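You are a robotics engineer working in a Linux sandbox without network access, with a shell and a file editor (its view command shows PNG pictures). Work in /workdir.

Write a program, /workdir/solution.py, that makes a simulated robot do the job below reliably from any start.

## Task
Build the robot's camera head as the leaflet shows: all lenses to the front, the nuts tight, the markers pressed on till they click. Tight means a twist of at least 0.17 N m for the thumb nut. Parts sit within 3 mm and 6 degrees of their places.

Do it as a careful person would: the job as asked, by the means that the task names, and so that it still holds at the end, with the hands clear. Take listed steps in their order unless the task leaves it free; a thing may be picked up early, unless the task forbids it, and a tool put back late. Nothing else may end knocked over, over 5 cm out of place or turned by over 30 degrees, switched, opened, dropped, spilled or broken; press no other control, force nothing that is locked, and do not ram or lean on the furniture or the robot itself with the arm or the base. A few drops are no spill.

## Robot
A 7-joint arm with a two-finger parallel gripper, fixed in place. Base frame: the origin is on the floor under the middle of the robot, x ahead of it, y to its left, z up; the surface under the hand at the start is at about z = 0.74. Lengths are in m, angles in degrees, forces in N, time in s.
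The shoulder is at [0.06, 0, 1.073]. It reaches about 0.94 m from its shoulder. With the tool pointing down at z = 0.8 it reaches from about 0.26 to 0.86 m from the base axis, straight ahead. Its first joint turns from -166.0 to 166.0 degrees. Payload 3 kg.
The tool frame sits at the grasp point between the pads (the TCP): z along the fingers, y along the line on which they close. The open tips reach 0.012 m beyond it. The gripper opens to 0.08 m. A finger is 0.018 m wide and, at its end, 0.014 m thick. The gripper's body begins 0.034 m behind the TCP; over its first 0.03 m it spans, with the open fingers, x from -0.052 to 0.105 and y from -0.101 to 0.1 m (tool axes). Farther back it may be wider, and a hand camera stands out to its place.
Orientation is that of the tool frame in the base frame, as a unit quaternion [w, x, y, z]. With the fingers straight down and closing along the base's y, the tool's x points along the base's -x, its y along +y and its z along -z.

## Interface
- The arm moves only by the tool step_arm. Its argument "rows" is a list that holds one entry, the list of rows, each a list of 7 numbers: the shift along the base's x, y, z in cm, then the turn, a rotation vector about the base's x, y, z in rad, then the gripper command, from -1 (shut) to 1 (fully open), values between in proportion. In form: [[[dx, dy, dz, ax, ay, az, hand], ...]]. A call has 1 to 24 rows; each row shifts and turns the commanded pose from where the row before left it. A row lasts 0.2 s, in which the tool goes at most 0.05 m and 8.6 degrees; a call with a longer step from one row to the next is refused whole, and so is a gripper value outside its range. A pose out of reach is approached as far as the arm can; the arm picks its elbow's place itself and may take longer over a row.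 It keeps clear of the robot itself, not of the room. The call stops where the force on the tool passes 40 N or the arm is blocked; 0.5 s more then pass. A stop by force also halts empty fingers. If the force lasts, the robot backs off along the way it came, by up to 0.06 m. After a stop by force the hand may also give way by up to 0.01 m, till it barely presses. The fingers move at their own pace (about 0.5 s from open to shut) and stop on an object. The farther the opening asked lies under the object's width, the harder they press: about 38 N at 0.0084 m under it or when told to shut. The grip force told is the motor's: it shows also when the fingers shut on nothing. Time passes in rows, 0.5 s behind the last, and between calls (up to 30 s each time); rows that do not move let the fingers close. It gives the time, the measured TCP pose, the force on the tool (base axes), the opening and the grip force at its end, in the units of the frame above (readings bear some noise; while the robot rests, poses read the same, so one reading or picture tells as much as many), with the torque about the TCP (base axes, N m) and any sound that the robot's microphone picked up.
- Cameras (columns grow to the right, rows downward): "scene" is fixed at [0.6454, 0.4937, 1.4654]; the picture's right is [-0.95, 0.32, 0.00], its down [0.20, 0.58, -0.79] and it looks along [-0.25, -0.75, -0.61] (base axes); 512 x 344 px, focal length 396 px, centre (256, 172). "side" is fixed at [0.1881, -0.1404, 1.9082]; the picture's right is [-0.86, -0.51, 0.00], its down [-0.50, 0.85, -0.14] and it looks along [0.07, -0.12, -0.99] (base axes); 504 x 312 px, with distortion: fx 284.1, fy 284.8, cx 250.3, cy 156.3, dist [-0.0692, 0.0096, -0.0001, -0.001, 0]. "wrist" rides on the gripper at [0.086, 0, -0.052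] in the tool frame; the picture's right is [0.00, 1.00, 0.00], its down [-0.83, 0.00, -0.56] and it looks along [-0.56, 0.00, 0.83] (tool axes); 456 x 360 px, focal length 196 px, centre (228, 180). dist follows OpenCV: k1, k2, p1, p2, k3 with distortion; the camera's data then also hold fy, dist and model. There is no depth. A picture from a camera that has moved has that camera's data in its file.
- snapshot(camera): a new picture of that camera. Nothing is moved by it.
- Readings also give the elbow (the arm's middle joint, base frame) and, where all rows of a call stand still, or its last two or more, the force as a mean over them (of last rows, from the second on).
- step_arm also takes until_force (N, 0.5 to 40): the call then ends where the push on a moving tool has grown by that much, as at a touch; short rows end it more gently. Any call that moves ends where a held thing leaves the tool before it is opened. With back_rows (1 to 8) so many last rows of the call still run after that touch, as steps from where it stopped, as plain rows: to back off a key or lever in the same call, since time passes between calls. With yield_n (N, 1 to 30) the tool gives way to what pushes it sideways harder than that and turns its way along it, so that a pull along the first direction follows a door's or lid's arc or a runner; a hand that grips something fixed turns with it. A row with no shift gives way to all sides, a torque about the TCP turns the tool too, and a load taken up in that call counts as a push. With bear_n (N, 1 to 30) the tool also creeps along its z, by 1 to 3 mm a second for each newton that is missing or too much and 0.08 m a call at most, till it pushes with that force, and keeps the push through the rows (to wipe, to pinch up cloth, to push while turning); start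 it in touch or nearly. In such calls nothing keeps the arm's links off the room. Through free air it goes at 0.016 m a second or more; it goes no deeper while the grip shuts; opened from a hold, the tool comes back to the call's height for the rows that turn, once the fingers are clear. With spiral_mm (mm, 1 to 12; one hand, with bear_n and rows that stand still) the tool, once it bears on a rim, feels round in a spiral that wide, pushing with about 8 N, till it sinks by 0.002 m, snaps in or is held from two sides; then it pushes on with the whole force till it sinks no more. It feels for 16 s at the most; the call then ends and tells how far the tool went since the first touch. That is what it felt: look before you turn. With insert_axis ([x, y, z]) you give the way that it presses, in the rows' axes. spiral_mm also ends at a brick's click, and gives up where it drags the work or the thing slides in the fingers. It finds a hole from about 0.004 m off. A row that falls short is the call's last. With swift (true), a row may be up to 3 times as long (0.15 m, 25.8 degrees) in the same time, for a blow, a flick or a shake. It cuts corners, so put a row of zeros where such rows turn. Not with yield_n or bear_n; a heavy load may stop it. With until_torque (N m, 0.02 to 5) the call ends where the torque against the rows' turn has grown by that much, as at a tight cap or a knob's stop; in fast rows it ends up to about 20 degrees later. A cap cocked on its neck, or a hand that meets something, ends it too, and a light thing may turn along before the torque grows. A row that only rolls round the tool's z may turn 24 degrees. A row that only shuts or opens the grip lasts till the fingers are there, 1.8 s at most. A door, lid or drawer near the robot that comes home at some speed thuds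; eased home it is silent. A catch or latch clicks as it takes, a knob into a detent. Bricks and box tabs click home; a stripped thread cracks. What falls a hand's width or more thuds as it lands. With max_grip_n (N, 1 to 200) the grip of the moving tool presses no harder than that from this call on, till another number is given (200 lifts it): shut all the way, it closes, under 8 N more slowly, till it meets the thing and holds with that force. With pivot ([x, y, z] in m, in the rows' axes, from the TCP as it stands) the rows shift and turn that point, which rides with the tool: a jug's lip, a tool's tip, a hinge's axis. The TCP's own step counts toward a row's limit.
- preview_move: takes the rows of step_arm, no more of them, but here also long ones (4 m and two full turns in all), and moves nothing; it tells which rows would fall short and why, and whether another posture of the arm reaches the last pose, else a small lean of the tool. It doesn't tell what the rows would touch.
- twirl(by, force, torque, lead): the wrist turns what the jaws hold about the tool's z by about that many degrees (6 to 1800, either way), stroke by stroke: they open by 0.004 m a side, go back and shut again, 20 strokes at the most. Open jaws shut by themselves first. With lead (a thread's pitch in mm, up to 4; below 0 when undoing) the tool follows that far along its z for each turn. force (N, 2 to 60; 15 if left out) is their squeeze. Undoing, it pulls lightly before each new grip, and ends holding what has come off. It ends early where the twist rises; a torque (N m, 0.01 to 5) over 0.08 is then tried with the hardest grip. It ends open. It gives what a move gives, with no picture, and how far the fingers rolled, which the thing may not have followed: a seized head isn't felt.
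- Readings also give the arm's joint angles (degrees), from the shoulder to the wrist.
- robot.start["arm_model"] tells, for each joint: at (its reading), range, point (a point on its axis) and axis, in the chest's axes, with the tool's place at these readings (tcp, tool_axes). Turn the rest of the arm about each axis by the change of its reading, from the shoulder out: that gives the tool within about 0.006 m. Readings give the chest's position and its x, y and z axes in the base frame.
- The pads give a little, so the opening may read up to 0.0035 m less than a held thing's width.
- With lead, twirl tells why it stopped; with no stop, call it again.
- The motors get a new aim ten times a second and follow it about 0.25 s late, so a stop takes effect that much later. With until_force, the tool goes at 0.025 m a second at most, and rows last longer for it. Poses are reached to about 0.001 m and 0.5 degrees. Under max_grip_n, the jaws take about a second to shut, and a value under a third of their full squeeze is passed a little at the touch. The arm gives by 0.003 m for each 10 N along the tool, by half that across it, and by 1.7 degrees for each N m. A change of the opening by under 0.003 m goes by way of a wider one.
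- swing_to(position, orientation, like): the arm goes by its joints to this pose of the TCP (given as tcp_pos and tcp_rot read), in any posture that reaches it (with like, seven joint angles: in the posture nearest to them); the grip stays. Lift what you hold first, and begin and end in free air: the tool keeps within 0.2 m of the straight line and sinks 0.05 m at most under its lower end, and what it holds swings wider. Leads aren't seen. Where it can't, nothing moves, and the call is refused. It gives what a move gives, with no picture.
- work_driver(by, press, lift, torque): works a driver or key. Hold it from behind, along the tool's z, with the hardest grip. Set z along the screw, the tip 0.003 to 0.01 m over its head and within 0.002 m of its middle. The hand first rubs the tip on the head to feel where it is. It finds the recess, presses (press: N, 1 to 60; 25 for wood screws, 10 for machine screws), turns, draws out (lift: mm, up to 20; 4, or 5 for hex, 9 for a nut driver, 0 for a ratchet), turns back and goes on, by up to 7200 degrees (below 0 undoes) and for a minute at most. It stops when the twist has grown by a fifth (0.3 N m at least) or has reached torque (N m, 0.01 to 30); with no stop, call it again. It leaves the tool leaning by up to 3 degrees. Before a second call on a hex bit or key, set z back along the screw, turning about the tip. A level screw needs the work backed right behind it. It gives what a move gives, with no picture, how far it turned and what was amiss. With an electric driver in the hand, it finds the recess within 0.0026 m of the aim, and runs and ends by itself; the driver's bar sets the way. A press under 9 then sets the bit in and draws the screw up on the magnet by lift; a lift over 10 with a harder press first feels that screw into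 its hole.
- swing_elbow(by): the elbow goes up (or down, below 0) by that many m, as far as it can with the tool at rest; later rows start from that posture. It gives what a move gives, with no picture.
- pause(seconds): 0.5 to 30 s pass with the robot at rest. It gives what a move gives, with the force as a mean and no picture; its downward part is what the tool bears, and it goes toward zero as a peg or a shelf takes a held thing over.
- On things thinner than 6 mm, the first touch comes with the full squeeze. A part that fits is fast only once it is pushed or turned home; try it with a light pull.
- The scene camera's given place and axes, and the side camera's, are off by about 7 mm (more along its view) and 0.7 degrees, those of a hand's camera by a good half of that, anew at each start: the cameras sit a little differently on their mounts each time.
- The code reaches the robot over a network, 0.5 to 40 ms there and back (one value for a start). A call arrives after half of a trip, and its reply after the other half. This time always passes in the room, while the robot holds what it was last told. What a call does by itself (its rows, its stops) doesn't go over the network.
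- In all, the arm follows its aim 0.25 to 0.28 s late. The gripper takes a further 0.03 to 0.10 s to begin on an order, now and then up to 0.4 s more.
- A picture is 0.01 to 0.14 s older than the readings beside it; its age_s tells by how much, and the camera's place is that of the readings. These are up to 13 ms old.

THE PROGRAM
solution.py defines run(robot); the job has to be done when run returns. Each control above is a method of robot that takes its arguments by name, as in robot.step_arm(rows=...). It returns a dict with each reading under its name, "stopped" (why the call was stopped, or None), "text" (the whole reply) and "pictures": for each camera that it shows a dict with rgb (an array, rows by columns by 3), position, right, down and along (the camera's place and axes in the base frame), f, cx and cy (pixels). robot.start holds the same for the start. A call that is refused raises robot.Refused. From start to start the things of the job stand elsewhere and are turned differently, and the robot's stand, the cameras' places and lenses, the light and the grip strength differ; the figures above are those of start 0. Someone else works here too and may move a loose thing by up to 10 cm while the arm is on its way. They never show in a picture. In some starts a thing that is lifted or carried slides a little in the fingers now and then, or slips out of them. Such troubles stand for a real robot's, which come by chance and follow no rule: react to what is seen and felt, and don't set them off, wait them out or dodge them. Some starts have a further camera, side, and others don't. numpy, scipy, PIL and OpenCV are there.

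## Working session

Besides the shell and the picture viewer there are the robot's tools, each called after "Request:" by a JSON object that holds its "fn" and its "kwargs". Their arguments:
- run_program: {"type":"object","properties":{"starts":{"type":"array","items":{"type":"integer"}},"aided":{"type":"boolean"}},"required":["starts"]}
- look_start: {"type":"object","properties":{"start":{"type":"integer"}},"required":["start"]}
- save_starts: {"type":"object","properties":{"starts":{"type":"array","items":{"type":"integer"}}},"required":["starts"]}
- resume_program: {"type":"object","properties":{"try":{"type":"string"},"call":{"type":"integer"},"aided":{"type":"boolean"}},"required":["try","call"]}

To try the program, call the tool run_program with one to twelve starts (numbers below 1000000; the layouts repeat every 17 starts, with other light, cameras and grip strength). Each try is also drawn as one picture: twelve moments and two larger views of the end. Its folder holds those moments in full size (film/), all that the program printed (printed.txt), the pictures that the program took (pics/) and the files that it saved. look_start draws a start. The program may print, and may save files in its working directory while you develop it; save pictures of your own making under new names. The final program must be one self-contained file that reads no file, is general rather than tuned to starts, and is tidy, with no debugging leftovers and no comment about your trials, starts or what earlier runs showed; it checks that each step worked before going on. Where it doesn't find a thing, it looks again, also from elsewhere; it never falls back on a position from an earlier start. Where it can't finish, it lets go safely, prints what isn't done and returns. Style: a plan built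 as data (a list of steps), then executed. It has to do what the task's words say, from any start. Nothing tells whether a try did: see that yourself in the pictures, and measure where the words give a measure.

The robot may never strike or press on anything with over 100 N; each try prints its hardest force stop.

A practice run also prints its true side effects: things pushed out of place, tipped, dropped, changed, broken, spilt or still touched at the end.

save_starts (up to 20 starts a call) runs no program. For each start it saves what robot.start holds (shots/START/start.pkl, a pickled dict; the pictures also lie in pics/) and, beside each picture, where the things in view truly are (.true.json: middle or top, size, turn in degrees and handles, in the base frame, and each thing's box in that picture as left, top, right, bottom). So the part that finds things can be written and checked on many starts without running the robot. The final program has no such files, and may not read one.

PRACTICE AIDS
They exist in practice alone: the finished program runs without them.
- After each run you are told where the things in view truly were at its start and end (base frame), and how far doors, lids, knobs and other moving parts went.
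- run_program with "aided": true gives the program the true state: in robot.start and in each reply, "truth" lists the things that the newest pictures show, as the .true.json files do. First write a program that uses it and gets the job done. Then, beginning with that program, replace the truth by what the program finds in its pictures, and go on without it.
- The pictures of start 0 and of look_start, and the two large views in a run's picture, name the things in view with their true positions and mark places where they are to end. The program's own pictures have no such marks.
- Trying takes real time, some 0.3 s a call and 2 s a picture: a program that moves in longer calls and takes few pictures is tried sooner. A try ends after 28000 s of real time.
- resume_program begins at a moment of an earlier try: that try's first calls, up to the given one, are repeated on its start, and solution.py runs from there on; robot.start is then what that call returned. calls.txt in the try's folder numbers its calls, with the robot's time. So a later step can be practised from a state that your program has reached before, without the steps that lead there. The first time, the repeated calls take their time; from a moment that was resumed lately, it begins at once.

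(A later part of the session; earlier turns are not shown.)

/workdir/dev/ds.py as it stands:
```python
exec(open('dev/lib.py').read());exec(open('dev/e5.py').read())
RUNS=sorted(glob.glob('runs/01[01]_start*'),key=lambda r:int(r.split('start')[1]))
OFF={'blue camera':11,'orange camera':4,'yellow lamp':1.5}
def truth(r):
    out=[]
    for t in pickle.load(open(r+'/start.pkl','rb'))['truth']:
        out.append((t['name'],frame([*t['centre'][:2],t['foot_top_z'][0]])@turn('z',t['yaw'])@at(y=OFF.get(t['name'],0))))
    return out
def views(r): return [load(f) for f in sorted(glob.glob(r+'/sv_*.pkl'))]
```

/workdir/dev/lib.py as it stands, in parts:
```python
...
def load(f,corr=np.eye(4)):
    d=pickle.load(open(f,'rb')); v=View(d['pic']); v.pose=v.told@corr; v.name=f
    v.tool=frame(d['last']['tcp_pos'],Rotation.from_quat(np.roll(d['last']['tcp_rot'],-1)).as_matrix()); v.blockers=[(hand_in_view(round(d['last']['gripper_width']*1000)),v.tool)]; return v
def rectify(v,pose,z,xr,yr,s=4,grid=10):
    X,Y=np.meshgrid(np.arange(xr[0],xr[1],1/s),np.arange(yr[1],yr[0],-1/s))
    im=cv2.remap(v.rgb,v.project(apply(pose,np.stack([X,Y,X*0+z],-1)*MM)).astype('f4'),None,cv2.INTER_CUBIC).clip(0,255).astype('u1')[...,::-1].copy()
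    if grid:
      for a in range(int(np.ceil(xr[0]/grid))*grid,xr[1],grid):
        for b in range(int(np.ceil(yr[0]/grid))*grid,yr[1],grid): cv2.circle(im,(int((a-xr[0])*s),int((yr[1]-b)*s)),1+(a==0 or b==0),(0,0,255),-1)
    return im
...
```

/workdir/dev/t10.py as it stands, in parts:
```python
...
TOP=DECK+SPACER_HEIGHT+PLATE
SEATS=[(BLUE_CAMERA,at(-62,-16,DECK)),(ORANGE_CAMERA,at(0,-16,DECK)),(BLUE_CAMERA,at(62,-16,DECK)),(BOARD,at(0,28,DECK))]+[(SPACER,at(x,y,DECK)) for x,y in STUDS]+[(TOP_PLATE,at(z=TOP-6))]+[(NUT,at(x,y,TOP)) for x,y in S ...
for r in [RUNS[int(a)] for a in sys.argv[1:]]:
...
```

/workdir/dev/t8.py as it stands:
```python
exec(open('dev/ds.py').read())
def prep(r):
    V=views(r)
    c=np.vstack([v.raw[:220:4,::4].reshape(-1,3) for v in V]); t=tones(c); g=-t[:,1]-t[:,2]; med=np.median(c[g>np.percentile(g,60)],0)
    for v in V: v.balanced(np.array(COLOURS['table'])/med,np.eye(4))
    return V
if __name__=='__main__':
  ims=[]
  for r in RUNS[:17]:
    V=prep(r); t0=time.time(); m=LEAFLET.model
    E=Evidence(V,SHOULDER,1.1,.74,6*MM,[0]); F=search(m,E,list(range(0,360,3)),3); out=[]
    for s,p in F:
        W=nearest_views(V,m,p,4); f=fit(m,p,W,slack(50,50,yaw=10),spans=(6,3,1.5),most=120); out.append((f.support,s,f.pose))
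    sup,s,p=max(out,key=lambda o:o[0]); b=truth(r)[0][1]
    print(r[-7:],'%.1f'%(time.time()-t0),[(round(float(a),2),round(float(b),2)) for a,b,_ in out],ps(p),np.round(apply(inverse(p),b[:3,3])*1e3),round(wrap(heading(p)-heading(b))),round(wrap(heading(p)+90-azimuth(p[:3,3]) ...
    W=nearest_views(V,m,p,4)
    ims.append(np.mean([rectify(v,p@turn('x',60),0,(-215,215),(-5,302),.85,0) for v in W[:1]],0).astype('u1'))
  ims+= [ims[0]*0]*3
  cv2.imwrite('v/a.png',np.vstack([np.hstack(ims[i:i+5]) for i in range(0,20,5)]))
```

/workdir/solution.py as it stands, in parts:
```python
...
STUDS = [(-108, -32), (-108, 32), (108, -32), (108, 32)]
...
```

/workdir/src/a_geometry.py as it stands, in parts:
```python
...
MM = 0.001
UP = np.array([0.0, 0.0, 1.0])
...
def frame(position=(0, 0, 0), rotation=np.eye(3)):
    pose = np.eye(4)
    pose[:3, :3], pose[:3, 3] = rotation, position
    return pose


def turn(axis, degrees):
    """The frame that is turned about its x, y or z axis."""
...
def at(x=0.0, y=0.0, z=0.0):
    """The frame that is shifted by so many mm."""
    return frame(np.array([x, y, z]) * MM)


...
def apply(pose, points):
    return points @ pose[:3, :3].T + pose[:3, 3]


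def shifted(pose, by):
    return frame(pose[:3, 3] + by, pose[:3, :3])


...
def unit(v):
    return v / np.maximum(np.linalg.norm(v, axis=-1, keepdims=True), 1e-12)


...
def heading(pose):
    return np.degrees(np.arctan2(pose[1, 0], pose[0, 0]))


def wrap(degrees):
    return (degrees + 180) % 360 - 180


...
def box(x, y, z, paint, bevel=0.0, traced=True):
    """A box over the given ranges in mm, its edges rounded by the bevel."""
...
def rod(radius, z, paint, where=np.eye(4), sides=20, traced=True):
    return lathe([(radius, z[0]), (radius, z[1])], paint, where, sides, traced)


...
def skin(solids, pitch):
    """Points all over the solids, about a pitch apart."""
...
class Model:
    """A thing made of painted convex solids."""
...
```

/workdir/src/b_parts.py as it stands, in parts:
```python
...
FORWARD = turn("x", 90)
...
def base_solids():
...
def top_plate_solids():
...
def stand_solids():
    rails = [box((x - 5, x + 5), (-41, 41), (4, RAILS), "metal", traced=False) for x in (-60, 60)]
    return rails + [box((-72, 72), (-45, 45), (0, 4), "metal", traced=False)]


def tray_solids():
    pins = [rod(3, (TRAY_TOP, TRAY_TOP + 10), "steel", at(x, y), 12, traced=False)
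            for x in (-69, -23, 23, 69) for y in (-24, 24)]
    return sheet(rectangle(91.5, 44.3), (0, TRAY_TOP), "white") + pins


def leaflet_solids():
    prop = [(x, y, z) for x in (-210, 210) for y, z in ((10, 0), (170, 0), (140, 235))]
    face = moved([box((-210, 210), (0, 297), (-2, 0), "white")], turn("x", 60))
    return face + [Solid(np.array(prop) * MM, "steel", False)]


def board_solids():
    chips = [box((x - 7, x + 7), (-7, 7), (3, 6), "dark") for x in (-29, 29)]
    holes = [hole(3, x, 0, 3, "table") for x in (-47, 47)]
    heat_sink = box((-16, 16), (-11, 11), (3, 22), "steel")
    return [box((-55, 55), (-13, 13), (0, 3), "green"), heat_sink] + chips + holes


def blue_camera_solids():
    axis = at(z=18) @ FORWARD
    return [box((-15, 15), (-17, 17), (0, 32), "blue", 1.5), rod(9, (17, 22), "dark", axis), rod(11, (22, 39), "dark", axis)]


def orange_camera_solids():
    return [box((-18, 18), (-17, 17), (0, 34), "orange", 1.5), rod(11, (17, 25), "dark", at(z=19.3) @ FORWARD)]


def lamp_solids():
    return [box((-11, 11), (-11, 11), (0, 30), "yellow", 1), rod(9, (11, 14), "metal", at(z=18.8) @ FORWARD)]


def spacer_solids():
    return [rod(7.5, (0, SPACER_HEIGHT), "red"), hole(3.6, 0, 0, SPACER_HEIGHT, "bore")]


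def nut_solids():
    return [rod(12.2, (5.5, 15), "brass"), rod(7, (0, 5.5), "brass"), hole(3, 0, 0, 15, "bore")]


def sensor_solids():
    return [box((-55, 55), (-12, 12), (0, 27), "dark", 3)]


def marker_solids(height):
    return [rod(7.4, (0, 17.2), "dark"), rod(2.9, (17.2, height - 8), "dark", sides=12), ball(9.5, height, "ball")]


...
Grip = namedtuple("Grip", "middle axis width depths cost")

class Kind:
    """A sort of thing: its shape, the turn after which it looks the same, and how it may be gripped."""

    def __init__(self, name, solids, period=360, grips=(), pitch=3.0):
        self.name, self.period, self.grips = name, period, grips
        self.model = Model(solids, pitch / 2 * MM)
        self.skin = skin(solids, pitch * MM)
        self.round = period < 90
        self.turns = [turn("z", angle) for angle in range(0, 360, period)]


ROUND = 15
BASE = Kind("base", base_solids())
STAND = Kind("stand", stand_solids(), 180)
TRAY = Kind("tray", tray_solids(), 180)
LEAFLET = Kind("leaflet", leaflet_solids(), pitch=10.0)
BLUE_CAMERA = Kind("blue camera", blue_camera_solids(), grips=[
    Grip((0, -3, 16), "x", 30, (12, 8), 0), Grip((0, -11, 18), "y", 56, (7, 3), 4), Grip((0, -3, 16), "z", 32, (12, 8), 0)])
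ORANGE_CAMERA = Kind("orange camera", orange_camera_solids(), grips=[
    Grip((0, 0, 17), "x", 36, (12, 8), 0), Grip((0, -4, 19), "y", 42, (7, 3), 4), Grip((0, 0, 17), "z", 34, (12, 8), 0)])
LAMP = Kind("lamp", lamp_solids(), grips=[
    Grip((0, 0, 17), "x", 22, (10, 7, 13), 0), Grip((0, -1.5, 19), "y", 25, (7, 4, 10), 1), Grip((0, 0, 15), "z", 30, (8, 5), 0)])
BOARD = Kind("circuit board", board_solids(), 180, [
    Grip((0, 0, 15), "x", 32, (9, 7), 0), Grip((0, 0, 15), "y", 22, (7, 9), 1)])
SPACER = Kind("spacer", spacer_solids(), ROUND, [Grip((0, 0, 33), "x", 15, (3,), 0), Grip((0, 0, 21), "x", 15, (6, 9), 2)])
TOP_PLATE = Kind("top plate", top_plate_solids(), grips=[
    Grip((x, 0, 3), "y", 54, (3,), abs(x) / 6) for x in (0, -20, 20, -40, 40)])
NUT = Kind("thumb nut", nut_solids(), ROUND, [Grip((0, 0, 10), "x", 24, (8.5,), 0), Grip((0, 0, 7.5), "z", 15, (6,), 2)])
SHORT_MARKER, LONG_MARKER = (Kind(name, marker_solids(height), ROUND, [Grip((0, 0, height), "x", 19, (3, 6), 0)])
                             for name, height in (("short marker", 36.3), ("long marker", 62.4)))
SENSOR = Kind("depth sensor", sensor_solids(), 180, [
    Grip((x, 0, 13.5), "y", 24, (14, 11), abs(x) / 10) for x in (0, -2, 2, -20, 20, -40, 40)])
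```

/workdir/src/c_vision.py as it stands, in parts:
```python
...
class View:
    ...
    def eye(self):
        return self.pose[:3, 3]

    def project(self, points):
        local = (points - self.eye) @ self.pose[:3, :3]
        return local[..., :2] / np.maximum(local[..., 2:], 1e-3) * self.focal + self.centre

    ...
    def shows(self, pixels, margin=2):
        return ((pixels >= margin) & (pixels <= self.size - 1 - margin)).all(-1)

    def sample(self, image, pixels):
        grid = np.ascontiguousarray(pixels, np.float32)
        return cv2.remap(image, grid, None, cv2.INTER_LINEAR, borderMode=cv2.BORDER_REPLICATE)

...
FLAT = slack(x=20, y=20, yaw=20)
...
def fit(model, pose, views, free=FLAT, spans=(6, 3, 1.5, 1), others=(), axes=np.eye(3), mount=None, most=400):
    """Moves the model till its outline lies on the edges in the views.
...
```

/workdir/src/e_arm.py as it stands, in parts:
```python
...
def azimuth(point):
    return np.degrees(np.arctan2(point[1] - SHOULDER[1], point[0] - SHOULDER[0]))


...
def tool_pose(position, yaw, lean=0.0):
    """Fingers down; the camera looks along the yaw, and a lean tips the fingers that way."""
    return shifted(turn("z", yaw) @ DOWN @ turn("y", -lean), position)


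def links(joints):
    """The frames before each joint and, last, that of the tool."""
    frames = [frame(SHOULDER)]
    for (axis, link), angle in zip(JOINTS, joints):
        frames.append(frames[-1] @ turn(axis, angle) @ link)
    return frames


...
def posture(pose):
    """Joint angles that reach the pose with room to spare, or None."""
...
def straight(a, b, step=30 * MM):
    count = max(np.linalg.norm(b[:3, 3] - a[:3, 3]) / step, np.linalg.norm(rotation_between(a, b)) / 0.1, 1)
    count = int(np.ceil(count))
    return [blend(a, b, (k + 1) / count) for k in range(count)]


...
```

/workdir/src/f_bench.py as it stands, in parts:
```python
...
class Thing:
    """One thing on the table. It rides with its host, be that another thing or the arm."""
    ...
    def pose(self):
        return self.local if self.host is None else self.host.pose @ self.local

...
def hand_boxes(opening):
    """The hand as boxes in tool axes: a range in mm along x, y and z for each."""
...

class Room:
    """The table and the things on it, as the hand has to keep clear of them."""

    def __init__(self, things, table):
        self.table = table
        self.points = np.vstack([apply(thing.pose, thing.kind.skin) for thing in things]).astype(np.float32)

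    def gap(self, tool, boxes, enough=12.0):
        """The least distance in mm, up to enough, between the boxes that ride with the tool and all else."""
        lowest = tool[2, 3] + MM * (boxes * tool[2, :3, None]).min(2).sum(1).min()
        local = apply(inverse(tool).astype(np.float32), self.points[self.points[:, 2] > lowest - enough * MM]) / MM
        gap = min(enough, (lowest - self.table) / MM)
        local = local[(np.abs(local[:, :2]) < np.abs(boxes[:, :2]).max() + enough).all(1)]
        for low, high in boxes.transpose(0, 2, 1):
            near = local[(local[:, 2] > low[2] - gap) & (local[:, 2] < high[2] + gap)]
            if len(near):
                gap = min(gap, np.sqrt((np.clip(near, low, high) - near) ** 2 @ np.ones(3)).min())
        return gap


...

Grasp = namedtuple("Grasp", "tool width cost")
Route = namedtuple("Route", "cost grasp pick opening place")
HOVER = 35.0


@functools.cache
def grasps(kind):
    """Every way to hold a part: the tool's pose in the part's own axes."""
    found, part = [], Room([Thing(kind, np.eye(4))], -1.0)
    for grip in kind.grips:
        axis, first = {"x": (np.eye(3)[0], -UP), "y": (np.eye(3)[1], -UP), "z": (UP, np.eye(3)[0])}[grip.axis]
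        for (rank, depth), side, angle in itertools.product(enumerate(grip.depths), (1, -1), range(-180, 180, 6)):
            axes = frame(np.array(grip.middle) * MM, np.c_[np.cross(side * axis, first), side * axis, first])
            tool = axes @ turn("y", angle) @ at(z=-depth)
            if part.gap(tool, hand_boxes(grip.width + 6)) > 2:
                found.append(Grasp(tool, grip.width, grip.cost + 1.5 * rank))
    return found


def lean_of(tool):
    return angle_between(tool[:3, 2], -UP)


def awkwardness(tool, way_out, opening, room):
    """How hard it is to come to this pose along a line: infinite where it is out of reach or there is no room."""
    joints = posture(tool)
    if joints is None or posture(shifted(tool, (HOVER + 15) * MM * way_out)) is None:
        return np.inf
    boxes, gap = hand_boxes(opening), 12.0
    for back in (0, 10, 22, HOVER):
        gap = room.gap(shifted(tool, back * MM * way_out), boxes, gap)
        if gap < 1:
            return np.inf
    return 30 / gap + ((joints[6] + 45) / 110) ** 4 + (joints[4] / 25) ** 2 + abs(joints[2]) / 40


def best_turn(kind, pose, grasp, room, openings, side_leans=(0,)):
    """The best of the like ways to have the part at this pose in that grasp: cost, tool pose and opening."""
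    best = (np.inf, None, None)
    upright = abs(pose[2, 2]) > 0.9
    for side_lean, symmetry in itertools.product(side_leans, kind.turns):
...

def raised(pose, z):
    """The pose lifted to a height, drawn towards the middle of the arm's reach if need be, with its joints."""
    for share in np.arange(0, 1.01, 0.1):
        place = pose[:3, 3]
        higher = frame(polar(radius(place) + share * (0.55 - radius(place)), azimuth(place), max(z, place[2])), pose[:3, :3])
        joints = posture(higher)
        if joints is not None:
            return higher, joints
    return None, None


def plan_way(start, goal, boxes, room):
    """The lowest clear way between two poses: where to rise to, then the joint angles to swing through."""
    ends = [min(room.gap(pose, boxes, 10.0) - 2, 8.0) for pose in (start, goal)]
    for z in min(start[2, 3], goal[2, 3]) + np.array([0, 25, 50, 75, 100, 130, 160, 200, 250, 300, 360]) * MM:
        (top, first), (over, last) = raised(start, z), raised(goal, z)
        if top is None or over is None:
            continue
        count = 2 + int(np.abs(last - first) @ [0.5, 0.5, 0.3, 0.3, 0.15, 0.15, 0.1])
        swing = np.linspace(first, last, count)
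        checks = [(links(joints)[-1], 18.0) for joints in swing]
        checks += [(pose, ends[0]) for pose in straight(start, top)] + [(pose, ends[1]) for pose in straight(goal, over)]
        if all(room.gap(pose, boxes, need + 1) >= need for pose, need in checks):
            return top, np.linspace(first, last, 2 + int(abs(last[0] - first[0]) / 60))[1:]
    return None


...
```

```bash
cd /workdir && cat > dev/t11.py <<'EOF'
exec(open('dev/lib.py').read())
mk=lambda k:Kind('m',k.model.solids,15,pitch=1.0)
L,S=mk(LONG_MARKER),mk(SHORT_MARKER)
T=[Thing(TOP_PLATE,at(z=-6))]+[Thing(k,at(x,18,0)) for k,x in ((L,-54),(S,-18),(L,18),(S,54))]+[Thing(NUT,at(x,y,0)) for x,y in STUDS]
room=Room(T,-1)
def g(tool,out,op): return min(room.gap(shifted(tool,b*MM*out),hand_boxes(op)) for b in (0,5,10,16,22,35))
for tilt,lift in ((0,0),(0,3),(6,2),(9,0),(9,1),(12,0),(12,1),(15,0),(18,0)):
  goal=at(0,-11+.6-12,lift)@turn('x',tilt)@at(y=12)
  res=[]
  for ov in (7,9,11):
    best=(-1,)
    for x0,side,ang in itertools.product((-40,-36,-4,-2,0,2,4,6,34,38),(1,-1),(-12,-6,0,6,12)):
        tool=goal@frame(np.array([x0,0,27-ov+6])*MM,np.c_[np.cross([0,side,0],-UP),[0,side,0],-UP])@turn('y',ang)@at(z=-6)
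        best=max(best,(round(float(g(tool,goal[:3,2],24+4)),1),x0,side,ang))
    res.append((ov,best))
  print(tilt,lift,res)
T+=[Thing(SENSOR,at(0,-11,0))]; room=Room(T,-1)
for x in (-84,84):
  for gr in grasps(LAMP):
    tool=at(x,0,0)@gr.tool
    if lean_of(tool)<19:
        v=g(tool,UP,gr.width+5)
        if v>1: print(x,gr.width,np.round(tool[:3,3]*1e3),np.round(tool[:3,0],1),round(v,1),end=' | ')
  print()
EOF
python dev/t11.py 2>&1 | cut -c1-2500
```

```text
0 0 [(7, (0.0, 38, 1, 12)), (9, (0.0, 38, 1, 12)), (11, (0.0, 38, 1, 12))]
0 3 [(7, (0.0, 38, 1, 12)), (9, (0.0, 38, 1, 12)), (11, (0.0, 38, 1, 12))]
6 2 [(7, (0.0, 38, 1, 12)), (9, (0.0, 38, 1, 12)), (11, (0.0, 38, 1, 12))]
9 0 [(7, (0.3, 34, 1, 12)), (9, (0.0, 38, 1, 12)), (11, (0.0, 38, 1, 12))]
9 1 [(7, (0.3, 34, 1, 12)), (9, (0.1, 2, 1, -12)), (11, (0.0, 38, 1, 12))]
12 0 [(7, (1.2, 34, 1, 12)), (9, (0.8, 34, 1, 12)), (11, (0.0, 38, 1, 12))]
12 1 [(7, (1.2, 34, 1, 12)), (9, (1.3, 34, 1, 12)), (11, (0.3, 2, 1, -12))]
15 0 [(7, (2.7, 34, 1, 12)), (9, (2.3, 34, 1, 12)), (11, (1.4, 34, 1, 12))]
18 0 [(7, (3.9, 34, 1, 12)), (9, (3.3, 34, 1, 12)), (11, (3.0, 34, 1, 12))]
-84 25 [-86.  -2.  26.] [-1.   0.  -0.3] 3.4 | -84 25 [-85.  -2.  26.] [-1.   0.  -0.2] 3.3 | -84 25 [-85.  -2.  26.] [-1.   0.  -0.1] 3.1 | -84 25 [-85.  -2.  26.] [1.  0.  0.1] 3.1 | -84 25 [-85.  -2.  26.] [1.  0.  0.2] 3.3 | -84 25 [-86.  -2.  26.] [1.  0.  0.3] 3.4 | -84 25 [-85.  -2.  23.] [-1.   0.  -0.3] 3.4 | -84 25 [-85.  -2.  23.] [-1.   0.  -0.2] 3.3 | -84 25 [-85.  -2.  23.] [1.  0.  0.2] 3.3 | -84 25 [-85.  -2.  23.] [1.  0.  0.3] 3.4 | -84 25 [-87.  -2.  29.] [-1.   0.  -0.3] 3.4 | -84 25 [-86.  -2.  29.] [-1.   0.  -0.2] 3.3 | -84 25 [-85.  -2.  29.] [-1.   0.  -0.1] 3.2 | -84 25 [-85.  -2.  29.] [1.  0.  0.1] 3.2 | -84 25 [-86.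  -2.  29.] [1.  0.  0.2] 3.3 | -84 25 [-87.  -2.  29.] [1.  0.  0.3] 3.4 | 
84 25 [85. -2. 26.] [-1.   0.   0.1] 3.1 | 84 25 [85. -2. 26.] [-1.   0.   0.2] 3.3 | 84 25 [86. -2. 26.] [-1.   0.   0.3] 3.4 | 84 25 [86. -2. 26.] [ 1.   0.  -0.3] 3.4 | 84 25 [85. -2. 26.] [ 1.   0.  -0.2] 3.3 | 84 25 [85. -2. 26.] [ 1.   0.  -0.1] 3.1 | 84 25 [84. -2. 26.] [1. 0. 0.] 2.7 | 84 25 [84. -2. 23.] [-1.   0.   0.1] 3.1 | 84 25 [85. -2. 23.] [-1.   0.   0.2] 3.3 | 84 25 [85. -2. 23.] [-1.   0.   0.3] 3.4 | 84 25 [85. -2. 23.] [ 1.   0.  -0.3] 3.4 | 84 25 [85. -2. 23.] [ 1.   0.  -0.2] 3.3 | 84 25 [84. -2. 23.] [ 1.   0.  -0.1] 3.1 | 84 25 [84. -2. 23.] [1. 0. 0.] 2.7 | 84 25 [84. -2. 29.] [-1.  0.  0.] 3.2 | 84 25 [85. -2. 29.] [-1.   0.   0.1] 3.2 | 84 25 [86. -2. 29.] [-1.   0.   0.2] 3.3 | 84 25 [87. -2. 29.] [-1.   0.   0.3] 3.4 | 84 25 [87. -2. 29.] [ 1.   0.  -0.3] 3.4 | 84 25 [86. -2. 29.] [ 1.   0.  -0.2] 3.3 | 84 25 [85. -2. 29.] [ 1.   0.  -0.1] 3.2 | 84 25 [84. -2. 29.] [1. 0. 0.] 3.4 | 84 25 [83. -2. 29.] [1.  0.  0.1] 1.5 | 
```

```bash
cd /workdir && cat > dev/t11.py <<'EOF'
exec(open('dev/lib.py').read())
mk=lambda k:Kind('m',k.model.solids,15,pitch=1.0)
L,S=mk(LONG_MARKER),mk(SHORT_MARKER)
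T=[Thing(TOP_PLATE,at(z=-6))]+[Thing(k,at(x,18,0)) for k,x in ((L,-54),(S,-18),(L,18),(S,54))]+[Thing(NUT,at(x,y,0)) for x,y in STUDS]
room=Room(T,-1)
def g(tool,out,op): return min(room.gap(shifted(tool,b*MM*out),hand_boxes(op)) for b in (0,5,10,16,22,35))
for tilt,lift in ((14,.5),(16,.5),(18,.5)):
  goal=at(0,-11+.4-12,lift)@turn('x',tilt)@at(y=12)
  for ov in (9,):
    res=[]
    for x0,side,ang in itertools.product((-42,-38,-34,-30,-18,-6,-2,2,6,10,26,30,34,38,42,46),(1,-1),(-24,-18,-12,-6,0,6,12,18,24)):
        tool=goal@frame(np.array([x0,0,27-ov+6])*MM,np.c_[np.cross([0,side,0],-UP),[0,side,0],-UP])@turn('y',ang)@at(z=-6)
        res.append((round(float(g(tool,UP,24+4.5)),1),x0,side,ang))
    print(tilt,ov,[r for r in sorted(res)[::-1] if r[0]>1.4][:45])
EOF
python dev/t11.py 2>&1 | cut -c1-2500
```

```text
14 9 []
16 9 []
18 9 [(1.7, 34, 1, 18), (1.7, 34, -1, -18), (1.7, 2, 1, -18), (1.7, 2, -1, 18), (1.7, -38, 1, 18), (1.7, -38, -1, -18), (1.5, 34, 1, 24), (1.5, 34, -1, -24), (1.5, 2, 1, -24), (1.5, 2, -1, 24), (1.5, -38, 1, 24), (1.5, -38, -1, -24)]
```

```bash
cd /workdir && sed -i 's/g(tool,UP,24+4.5)/g(tool,goal[:3,2],24+4.5)/' dev/t11.py && python dev/t11.py 2>&1 | cut -c1-2500
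```

```text
14 9 [(2.0, 30, 1, 24), (2.0, 30, -1, -24), (2.0, -42, -1, -24), (1.9, 34, 1, 12), (1.9, 34, -1, -12), (1.9, 6, 1, -24), (1.9, 2, 1, -12), (1.9, 2, -1, 12), (1.9, -38, 1, 12), (1.9, -38, -1, -12)]
16 9 [(3.0, 30, 1, 24), (3.0, 30, -1, -24), (3.0, 6, 1, -24), (3.0, -42, -1, -24), (2.7, 34, 1, 12), (2.7, 34, -1, -12), (2.7, 2, 1, -12), (2.7, 2, -1, 12), (2.7, -38, 1, 12), (2.7, -38, -1, -12), (2.1, 34, 1, 18), (2.1, 34, -1, -18), (2.1, 2, 1, -18), (2.1, 2, -1, 18), (2.1, -38, 1, 18), (2.1, -38, -1, -18), (1.7, 6, 1, -18), (1.7, 6, -1, 18), (1.6, 30, 1, 18), (1.6, 30, -1, -18), (1.6, -42, 1, 18), (1.6, -42, -1, -18)]
18 9 [(4.1, 30, 1, 24), (4.1, 30, -1, -24), (4.1, 6, 1, -24), (4.1, -42, -1, -24), (3.4, 6, -1, 24), (3.4, -42, 1, 24), (3.3, 34, 1, 12), (3.3, 34, -1, -12), (3.3, 2, 1, -12), (3.3, 2, -1, 12), (3.3, -38, 1, 12), (3.3, -38, -1, -12), (3.0, 34, 1, 18), (3.0, 34, -1, -18), (3.0, 2, 1, -18), (3.0, 2, -1, 18), (3.0, -38, 1, 18), (3.0, -38, -1, -18), (2.6, 30, 1, 18), (2.6, 30, -1, -18), (2.6, 6, 1, -18), (2.6, 6, -1, 18), (2.6, -42, 1, 18), (2.6, -42, -1, -18), (2.2, 34, 1, 24), (2.2, 34, -1, -24), (2.2, 2, 1, -24), (2.2, 2, -1, 24), (2.2, -38, 1, 24), (2.2, -38, -1, -24), (1.6, 34, 1, 6), (1.6, 34, -1, -6), (1.6, -38, 1, 6), (1.6, -38, -1, -6), (1.5, 26, 1, 24), (1.5, 26, -1, -24), (1.5, 10, 1, -24), (1.5, 10, -1, 24), (1.5, 2, 1, -6), (1.5, 2, -1, 6)]
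```

```bash
cd /workdir && cat > dev/t12.py <<'EOF'
__name__='x'
exec(open('dev/t8.py').read())
rows=[]
for r in RUNS[:17:2]:
    V=prep(r); q=[p for n,p in truth(r) if n=='depth sensor'][0]; m=SENSOR.model; row=[]
    for a in (0,180):
        F=q@turn('z',a)@at(y=-12)@turn('x',90)
        def w(v):
            c=apply(F,np.array([[-50,13,0],[0,13,0],[50,13,0]])*MM); px=v.project(c); d=v.eye-c[1]
            return (v.shows(px)*v.sample(v.unblocked,px[None])[0]).mean()**3*max(0,unit(d)@F[:3,2])/np.linalg.norm(d)
        v=max(V,key=w); p=fit(m,q,[v],FLAT,spans=(6,3,1.5)).pose; F=p@turn('z',a)@at(y=-12)@turn('x',90)
        im=rectify(v,F,0,(-65,65),(-5,35),3,0); row.append(np.clip(im*3.,0,255).astype('u1'))
    rows.append(np.hstack(row))
Cc=np.load('dev/C005.npy')
q=[p for n,p in truth(RUNS[1]) if n=='depth sensor'][0]
V=[load(f,Cc) for f in sorted(glob.glob('runs/00[59]_start1/*.pkl'))]
for k in range(3):
  row=[]
  for a in (0,180):
    F=q@turn('z',a)@at(y=-12)@turn('x',90)
    v=sorted(V,key=w)[-1-k]; p=fit(m,q,[v],FLAT,spans=(6,3,1.5)).pose; F=p@turn('z',a)@at(y=-12)@turn('x',90)
    print(v.name,w(v),np.linalg.norm(v.eye-p[:3,3]))
    im=rectify(v,F,0,(-65,65),(-5,35),3,10); row.append(np.clip(im*3.,0,255).astype('u1'))
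  rows.append(np.hstack(row))
cv2.imwrite('v/a.png',np.hstack([np.vstack(rows[:6]),np.vstack(rows[6:])]))
EOF
python dev/t12.py
```

```text
Traceback (most recent call last):
  File "/workdir/dev/t12.py", line 16, in <module>
    V=[load(f,Cc) for f in sorted(glob.glob('runs/00[59]_start1/*.pkl'))]
       ~~~~^^^^^^
  File "<string>", line 5, in load
KeyError: 'gripper_width'
```

View /workdir/v/a.png

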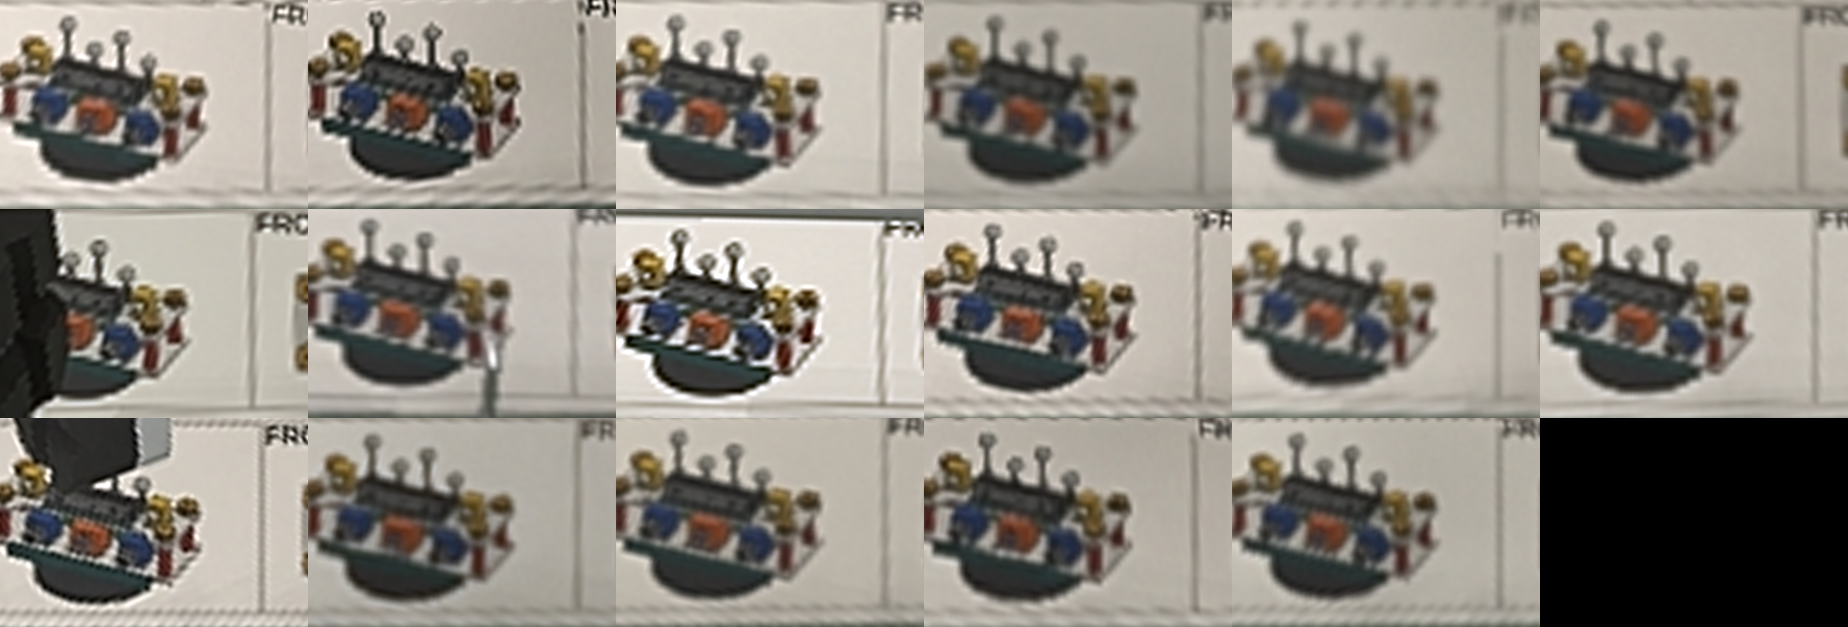

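```bash
cd /workdir && sed -i "s/d\['last'\]\['gripper_width'\]/d['last'].get('gripper_width',.08)/" dev/lib.py && python dev/t12.py
```

```text
runs/009_start1/sensor_5.pkl 5.258170917438817 0.18407575209541857
runs/009_start1/sensor_1.pkl 5.300482044935687 0.1825033372942245
runs/009_start1/sensor_4.pkl 5.14492783258444 0.15275784706046341
runs/009_start1/sensor_0.pkl 5.205350719509039 0.15248545673447575
runs/005_start1/sensor_6.pkl 0.2724316804665602 0.26136477656307894
runs/009_start1/top_0.pkl 2.6946644193311005 0.35467284421061834
```

View /workdir/v/a.png

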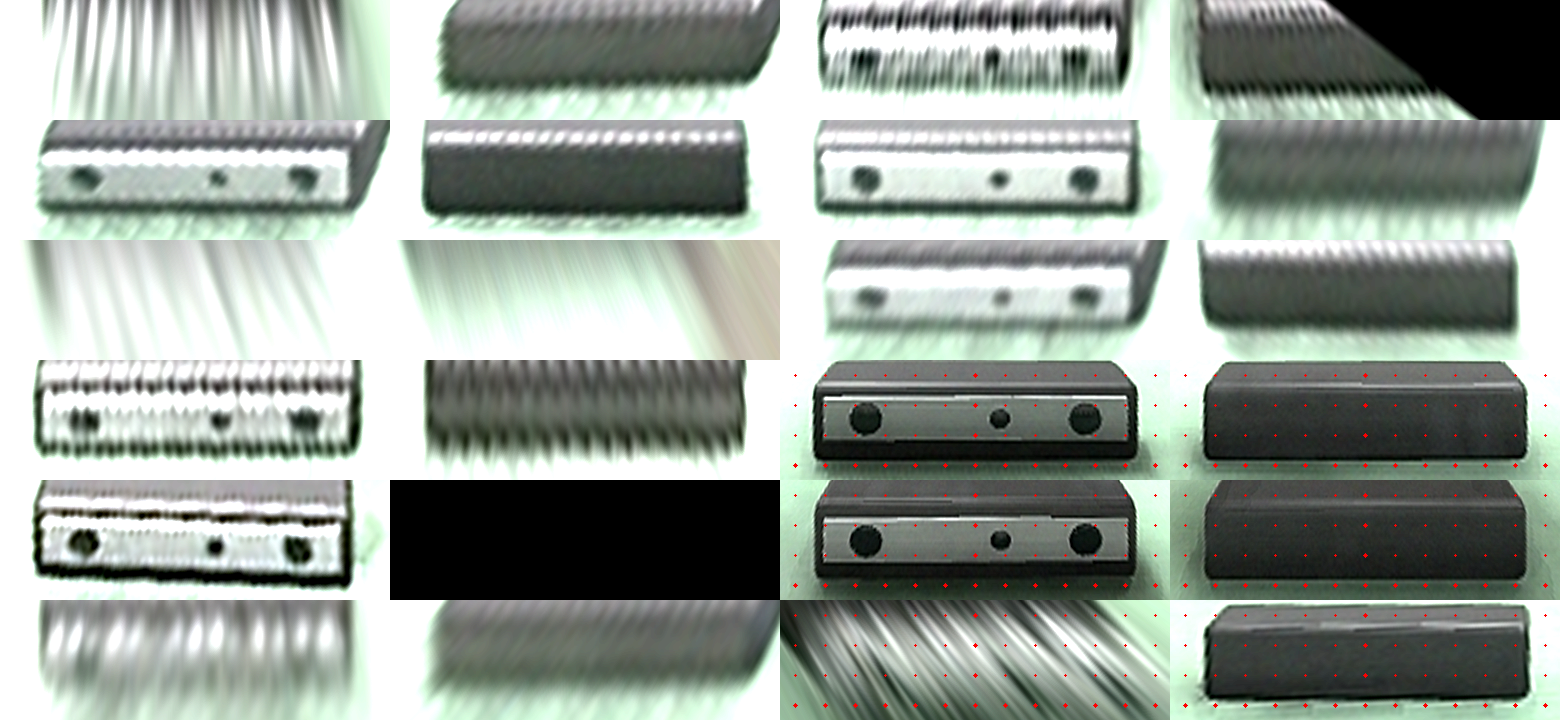

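```bash
cd /workdir && python - <<'EOF'
import re
s=open('src/b_parts.py').read()
s=s.replace('''    return [box((-55, 55), (-12, 12), (0, 27), "dark", 3)]
''','''    lenses = [rod(r, (12.1, 12.2), "dark", at(x, 0, 15.3) @ FORWARD) for x, r in ((-36.5, 5.1), (8.2, 3.4), (36.5, 5.1))]
    return [box((-55, 55), (-12, 12), (0, 27), "dark", 3), box((-51, 51), (-12.1, -12), (8, 23), "steel", traced=False)] + lenses
''')
a=s.index('class Kind:')
s=s[:a]+'''class Kind:
    """A sort of thing: its shape and how it may be gripped.

    After a turn by the period it is the same; after a turn by alike only a close look tells the difference."""

    def __init__(self, name, solids, grips=(), period=360, alike=360, pitch=3.0):
        self.name, self.grips, self.period = name, grips, period
        self.model = Model(solids, pitch / 2 * MM)
        self.skin = skin(solids, pitch * MM)
        self.round = period < 90
        self.turns = [turn("z", angle) for angle in range(0, 360, period)]
        self.lookalikes = [turn("z", angle) for angle in range(0, 360, alike)]


ROUND = 15
BASE = Kind("base", base_solids(), alike=180)
STAND = Kind("stand", stand_solids(), period=180)
TRAY = Kind("tray", tray_solids(), period=180)
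LEAFLET = Kind("leaflet", leaflet_solids(), pitch=10.0)
BLUE_CAMERA = Kind("blue camera", blue_camera_solids(), [
    Grip((0, -3, 23), "x", 30, (5, 2), 0), Grip((0, -11, 18), "y", 56, (7, 3), 4), Grip((0, -3, 16), "z", 32, (12, 8), 0)])
ORANGE_CAMERA = Kind("orange camera", orange_camera_solids(), [
    Grip((0, 0, 25), "x", 36, (4, 1), 0), Grip((0, -4, 19), "y", 42, (7, 3), 4), Grip((0, 0, 17), "z", 34, (12, 8), 0)], alike=90)
LAMP = Kind("lamp", lamp_solids(), [
    Grip((0, 0, 22), "x", 22, (5, 2, 8), 0), Grip((0, -1.5, 21), "y", 25, (5, 2, 8), 1), Grip((0, 0, 15), "z", 30, (8, 5), 0)], alike=90)
BOARD = Kind("circuit board", board_solids(), [
    Grip((0, 0, 16), "x", 32, (8, 6), 0), Grip((0, 0, 16), "y", 22, (6, 8), 1)], period=180)
SPACER = Kind("spacer", spacer_solids(), [
    Grip((0, 0, 33), "x", 15, (3,), 0), Grip((0, 0, 21), "x", 15, (6, 9), 2)], period=ROUND)
TOP_PLATE = Kind("top plate", top_plate_solids(), [
    Grip((x, 0, 3), "y", 54, (5, 10.5), abs(x) / 6) for x in (0, -20, 20, -40, 40)], alike=180)
NUT = Kind("thumb nut", nut_solids(), [
    Grip((0, 0, 10), "x", 24, (8.5,), 0), Grip((0, 0, 7.5), "z", 15, (6,), 2)], period=ROUND)
SHORT_MARKER, LONG_MARKER = (Kind(name, marker_solids(height), [Grip((0, 0, height), "x", 19, (3, 6), 0)], period=ROUND)
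                             for name, height in (("short marker", 36.3), ("long marker", 62.4)))
SENSOR = Kind("depth sensor", sensor_solids(), [
    Grip((x, 0, 24), "y", 24, (6,), abs(x) / 10) for x in (2, 6, 30, 34, -38, -42)], alike=180)
'''
open('src/b_parts.py','w').write(s)

s=open('src/f_bench.py').read()
a=s.index('Grasp = namedtuple'); b=s.index('def raised')
s=s[:a]+'''Grasp = namedtuple("Grasp", "tool width cost")
Route = namedtuple("Route", "cost grasp pick opening place")
HOVER, RELEASE = 35.0, 5.0
STEEPEST = 70.0


@functools.cache
def grasps(kind):
    """Every way to hold a part: the tool's pose in the part's own axes."""
    found, part = [], Room([Thing(kind, np.eye(4))], -1.0)
    angles = [*range(-24, 25, 6), *range(30, 331, 15)]
    for grip in kind.grips:
        axis, first = {"x": (np.eye(3)[0], -UP), "y": (np.eye(3)[1], -UP), "z": (UP, np.eye(3)[0])}[grip.axis]
        sides = (1,) if grip.axis != "z" and len(kind.turns) > 1 else (1, -1)
        for (rank, depth), side, angle in itertools.product(enumerate(grip.depths), sides, angles):
            axes = frame(np.array(grip.middle) * MM, np.c_[np.cross(side * axis, first), side * axis, first])
            tool = axes @ turn("y", angle) @ at(z=-depth)
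            if part.gap(tool, hand_boxes(grip.width + 6), 3.0) > 2:
                found.append(Grasp(tool, grip.width, grip.cost + 1.5 * rank))
    return found


def lean_of(tool):
    return np.degrees(np.arccos(np.clip(-tool[..., 2, 2], -1, 1)))


def roll_cost(tool):
    """Grows as the last joint nears the ends of its range."""
    return (wrap(azimuth(tool[:3, 3]) - heading(tool) - 135) / 120) ** 4


def way_out(pose):
    """The line along which the hand comes to and leaves a part that has this pose."""
    return pose[:3, 2] if pose[2, 2] > 0.9 else UP


def crowding(tool, line, opening, room):
    """How tight it is for the hand along a line to this pose: infinite where there is no room."""
    boxes, gap = hand_boxes(opening), 12.0
    for back in (0, 10, 22, HOVER):
        gap = room.gap(shifted(tool, back * MM * line), boxes, gap)
        if gap < 1:
            return np.inf
    return 30 / gap - 2.5


def best_turn(kind, pose, grasp, room, margins, side_leans=(0,)):
    """The best of the like ways to have the part at this pose in that grasp: cost, tool pose and opening."""
    tools = [(pose @ symmetry @ grasp.tool @ turn("x", side), side) for side in side_leans for symmetry in kind.turns]
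    options = [(lean_of(tool) / 4 + abs(side) + roll_cost(tool), tool) for tool, side in tools if lean_of(tool) < STEEPEST]
    best, line = (np.inf, None, None), way_out(pose)
    for least, tool in sorted(options, key=lambda option: option[0]):
        if least + 2.5 >= best[0]:
            break
        joints = posture(tool)
        if joints is not None and posture(shifted(tool, (HOVER + 15) * MM * line)) is not None:
            for rank, margin in enumerate(margins):
                cost = least + rank + (joints[4] / 25) ** 2 + abs(joints[2]) / 40
                if cost + 1 < best[0]:
                    cost += crowding(tool, line, grasp.width + margin, room)
                    best = min(best, (cost, tool, grasp.width + margin), key=lambda option: option[0])
    return best


def plan_route(thing, goals, room):
    """The best grasp with which to take the thing to one of the (pose, cost) goals, or None."""
    kind, options = thing.kind, []
    for (goal, extra), grasp in itertools.product(goals, grasps(kind)):
        leans = [lean_of(pose @ np.array(kind.turns) @ grasp.tool).min() for pose in (thing.pose, goal)]
        if max(leans) < STEEPEST:
            options.append((extra + grasp.cost + sum(leans) / 4, extra, grasp, goal))
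    best = Route(np.inf, None, None, None, None)
    side_leans = (0,) if kind.round else (0, 6, -6, 12, -12)
    for least, extra, grasp, goal in sorted(options, key=lambda option: option[0])[:200]:
        if least + 4 >= best.cost:
            break
        place_cost, place, _ = best_turn(kind, goal, grasp, room, (RELEASE,))
        if extra + grasp.cost + place_cost < best.cost:
            pick_cost, pick, opening = best_turn(kind, thing.pose, grasp, room, (14, 7), side_leans)
            cost = extra + grasp.cost + pick_cost + place_cost
            best = min(best, Route(cost, grasp, pick, opening, place), key=lambda route: route.cost)
    return best if best.grasp else None


'''+s[b:]
a=s.index('def plan_way')
s=s[:a]+'''def plan_way(start, goal, boxes, room, lowest):
    """The lowest clear way between two poses: where to rise to, then the poses and joint angles to swing through."""
    ends = [min(room.gap(pose, boxes, 10.0) - 2, 8.0) for pose in (start, goal)]
    for z in lowest + np.array([0, 25, 50, 75, 100, 130, 160, 200, 250, 300]) * MM:
        (top, first), (over, last) = raised(start, z), raised(goal, z)
        if top is None or over is None:
            continue
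        count = 2 + int(np.abs(last - first) @ [0.5, 0.5, 0.3, 0.3, 0.15, 0.15, 0.1])
        checks = [(links(joints)[-1], 14.0) for joints in np.linspace(first, last, count)]
        checks += [(pose, ends[0]) for pose in straight(start, top)] + [(pose, ends[1]) for pose in straight(goal, over)]
        if all(room.gap(pose, boxes, need + 1) >= need for pose, need in checks):
            between = np.linspace(first, last, 2 + int(abs(last[0] - first[0]) / 60))[1:-1]
            return top, [(links(joints)[-1], joints) for joints in between] + [(over, last)]
    return None


def plan_vantage(point, bearing, tilt, distance, boxes, room):
    """A pose from which the hand's camera sees the point about along this bearing and tilt, or None."""
    options = []
    for aside, lean, off_axis, far in itertools.product(range(-180, 180, 20), range(-30, 31, 15), (8, 22, 36), (1, 1.4, 2, 3)):
        sight = turn("y", -off_axis)[:3, 2]
        tool = tool_pose(point, bearing + aside, lean) @ at(*-(EYE + far * distance * sight))
        cost = abs(aside) / 15 + abs(lean + off_axis - tilt) / 5 + abs(lean) / 15 + abs(off_axis - 22) / 14
        options.append((cost + 6 * (far - 1) + roll_cost(tool), tool))
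    for _, tool in sorted(options, key=lambda option: option[0]):
        joints = posture(tool)
        if joints is not None and abs(joints[4]) < 40 and room.gap(tool, boxes, 22.0) >= 22:
            return tool
    return None
'''
s=s.replace('''        lowest = tool[2, 3] + MM * (boxes * tool[2, :3, None]).min(2).sum(1).min()
''','''        lowest = tool[2, 3] - hang(tool, boxes)
''').replace('''class Room:''','''def hang(tool, boxes):
    """How far the boxes reach down below the grasp point."""
    return -MM * (boxes * tool[2, :3, None]).min(2).sum(1).min()


class Room:''')
open('src/f_bench.py','w').write(s)
EOF
sed -i "s/turn('x',12)/turn('x',17)/" dev/t10.py; python dev/t10.py 0 1 2 3 4 5 6 7 8 9 10 11 12 13 14 15 16
```

```text
_start0 5s blu 14(18,18 g8.0) ora 8(0,0 g9.4) blu 9(0,0 g8.5) cir 7(0,0 g3.1) spa 4(0,0 g6.9) spa 3(0,0 g6.9) spa 14(18,18 g7.1) 1.8s spa 2(0,0 g7.3) top 5(0,0 g4.0) thu 13(11,11 g5.1) thu 4(0,0 g6.8) thu 4(0,0 g6.5) depth sensor NONE r=0.32 lamp NONE r=0.43 lam 10(0,0 g2.7)
_start1 1s blu 11(6,6 g3.5) ora 3(0,0 g6.7) blu 8(0,0 g8.5) cir 7(0,0 g3.1) spa 2(0,0 g6.5) spa 2(0,0 g7.2) spa 5(0,0 g6.2) spa 2(0,0 g7.1) top 5(0,0 g4.0) thu 4(0,0 g6.5) thu 4(0,0 g6.5) thu 4(0,0 g6.5) dep 18(11,20 g2.8) lam 11(6,6 g3.3) lam 10(0,0 g2.7)
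_start2 2s blu 19(18,18 g8.0) orange camera NONE r=0.86 blu 5(0,0 g8.5) cir 7(0,0 g3.1) spa 2(0,0 g6.2) spa 2(0,0 g7.1) spa 2(0,0 g6.5) spa 2(0,0 g7.3) top 5(0,0 g4.0) thu 4(0,0 g6.5) thu 4(0,0 g6.8) thu 4(0,0 g6.5) dep 19(11,20 g2.8) lam 12(6,6 g3.3) lam 10(0,0 g2.7)
_start3 1s blu 5(0,0 g8.5) ora 2(0,0 g6.7) blu 7(0,0 g8.5) cir 7(0,0 g3.1) spa 2(0,0 g7.1) spa 2(0,0 g7.2) spa 2(0,0 g6.2) spa 10(11,11 g7.1) top 3(0,0 g9.5) thu 4(0,0 g6.5) thu 4(0,0 g6.5) thu 4(0,0 g6.5) dep 21(11,20 g2.8) lam 11(6,6 g3.3) lam 11(6,6 g3.3)
_start4 1s blu 8(0,0 g8.5) ora 3(0,0 g6.7) blu 6(0,0 g8.5) cir 7(0,0 g3.1) spa 2(0,0 g6.5) spa 2(0,0 g7.1) spa 6(0,0 g6.2) spa 2(0,0 g7.1) top 5(0,0 g4.0) thu 4(0,0 g6.5) thu 4(0,0 g6.5) thu 4(0,0 g6.5) depth sensor NONE r=0.25 lam 15(11,11 g3.7) lam 10(0,0 g2.7)
_start5 3s blu 14(6,6 g7.6) ora 2(0,0 g6.7) blu 38(13,6 g7.6) cir 7(0,0 g3.1) spa 2(0,0 g6.2) spa 2(0,0 g7.1) spa 3(0,0 g6.5) spa 2(0,0 g7.3) top 5(0,0 g4.0) thu 4(0,0 g6.5) thu 4(0,0 g6.8) thu 4(0,0 g6.5) dep 20(11,20 g2.8) lam 12(6,6 g3.3) lam 57(46,45 g3.5) 1.2s
_start6 2s blu 7(0,0 g8.5) ora 21(24,24 g3.7) blu 10(0,0 g8.5) cir 7(0,0 g3.1) spa 2(0,0 g6.9) spa 2(0,0 g6.9) spa 2(0,0 g6.9) spa 2(0,0 g6.9) top 15(8,6 g10.0) thu 4(0,0 g6.5) thu 4(0,0 g6.8) thu 4(0,0 g6.5) dep 43(13,20 g2.8) lam 11(6,6 g3.3) lam 10(0,0 g2.7)
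_start7 1s blu 7(0,0 g8.5) ora 4(0,0 g6.7) blu 7(0,0 g8.5) cir 7(0,0 g3.1) spa 2(0,0 g6.2) spa 2(0,0 g7.1) spa 2(0,0 g7.1) spa 2(0,0 g7.1) top 3(0,0 g9.5) thu 4(0,0 g6.5) thu 4(0,0 g6.5) thu 4(0,0 g6.5) dep 24(11,20 g2.8) lam 12(6,6 g3.3) lam 11(0,0 g2.7)
_start8 1s blu 5(0,0 g8.5) ora 4(0,0 g6.7) blu 5(0,0 g8.5) cir 7(0,0 g3.1) spa 2(0,0 g6.9) spa 2(0,0 g6.9) spa 2(0,0 g6.5) spa 2(0,0 g7.3) top 5(0,0 g4.0) thu 4(0,0 g6.5) thu 4(0,0 g6.8) thu 4(0,0 g6.5) dep 24(11,20 g2.8) lam 40(18,18 g4.0) lam 12(0,0 g2.7)
_start9 7s blu 28(11,0 g8.5) ora 2(0,0 g6.7) blu 11(6,6 g3.5) cir 7(0,0 g3.1) spa 3(0,0 g6.2) spa 4(0,0 g7.2) spa 19(24,24 g7.1) 5.5s spa 7(0,0 g4.0) top 3(0,0 g9.5) thu 4(0,0 g6.5) thu 4(0,0 g6.8) thu 4(0,0 g6.5) dep 19(11,20 g2.8) lam 17(18,18 g4.0) lam 11(0,0 g3.2)
start10 1s blu 9(0,0 g8.5) ora 26(13,6 g7.3) blu 6(0,0 g8.5) cir 7(0,0 g3.1) spa 2(0,0 g6.5) spa 2(0,0 g7.1) spa 6(6,6 g6.3) spa 2(0,0 g7.1) top 3(0,0 g9.5) thu 9(6,6 g5.8) thu 4(0,0 g6.5) thu 4(0,0 g6.5) dep 22(11,20 g2.8) lam 11(6,6 g3.3) lam 10(0,0 g2.7)
start11 1s blu 10(0,0 g8.5) ora 2(0,0 g6.7) blu 5(0,0 g8.5) cir 7(0,0 g3.1) spa 2(0,0 g6.9) spa 2(0,0 g6.9) spa 3(0,0 g7.1) spa 3(0,0 g7.1) top 5(0,0 g4.0) thu 4(0,0 g6.5) thu 4(0,0 g6.8) thu 4(0,0 g6.5) dep 24(11,20 g2.8) lam 12(6,6 g3.3) lam 10(0,0 g2.7)
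start12 2s blu 5(0,0 g8.5) ora 2(0,0 g6.7) blu 12(6,6 g3.5) cir 7(0,0 g3.1) spa 2(0,0 g6.9) spa 2(0,0 g6.9) spa 2(0,0 g7.1) spa 2(0,0 g7.1) top 5(0,0 g4.0) thu 4(0,0 g6.5) thu 4(0,0 g6.8) thu 6(0,0 g6.5) dep 31(13,20 g2.8) lamp NONE r=0.71 lam 10(0,0 g2.7)
start13 1s blu 6(0,0 g8.5) ora 2(0,0 g6.7) blu 8(0,0 g8.5) cir 27(18,18 g3.4) spa 2(0,0 g6.5) spa 2(0,0 g7.2) spa 2(0,0 g6.2) spa 3(0,0 g7.1) top 5(0,0 g4.0) thu 4(0,0 g6.5) thu 4(0,0 g6.5) thu 4(0,0 g6.5) dep 19(11,20 g2.8) lam 11(6,6 g3.3) lam 10(0,0 g2.7)
start14 2s blu 9(6,6 g3.5) ora 4(0,0 g6.7) blu 7(0,0 g8.5) cir 7(0,0 g3.1) spa 2(0,0 g6.2) spa 8(11,11 g7.1) spa 3(0,0 g6.5) spa 2(0,0 g7.3) top 5(0,0 g4.0) thu 4(0,0 g6.5) thu 4(0,0 g6.8) thu 4(0,0 g6.5) dep 35(13,20 g2.8) lam 12(6,6 g3.3) lam 10(0,0 g2.7)
start15 2s blu 10(0,0 g8.5) ora 2(0,0 g6.7) blu 8(0,0 g8.5) cir 7(0,0 g3.1) spa 2(0,0 g6.9) spa 10(11,11 g6.9) spa 2(0,0 g6.5) spa 13(18,18 g7.3) top 5(0,0 g4.0) thu 19(18,18 g4.3) thu 4(0,0 g6.8) thu 4(0,0 g6.5) depth sensor NONE r=0.54 lam 12(6,6 g3.3) lam 10(0,0 g2.7)
start16 2s blu 5(0,0 g8.5) ora 2(0,0 g6.7) blu 5(0,0 g8.5) cir 7(0,0 g3.1) spa 2(0,0 g6.9) spa 2(0,0 g6.9) spa 2(0,0 g7.1) spa 2(0,0 g7.1) top 5(0,0 g4.0) thu 4(0,0 g6.5) thu 8(6,6 g6.3) thu 4(0,0 g6.5) dep 21(11,20 g2.8) lam 11(6,6 g3.3) lamp NONE r=0.63
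```

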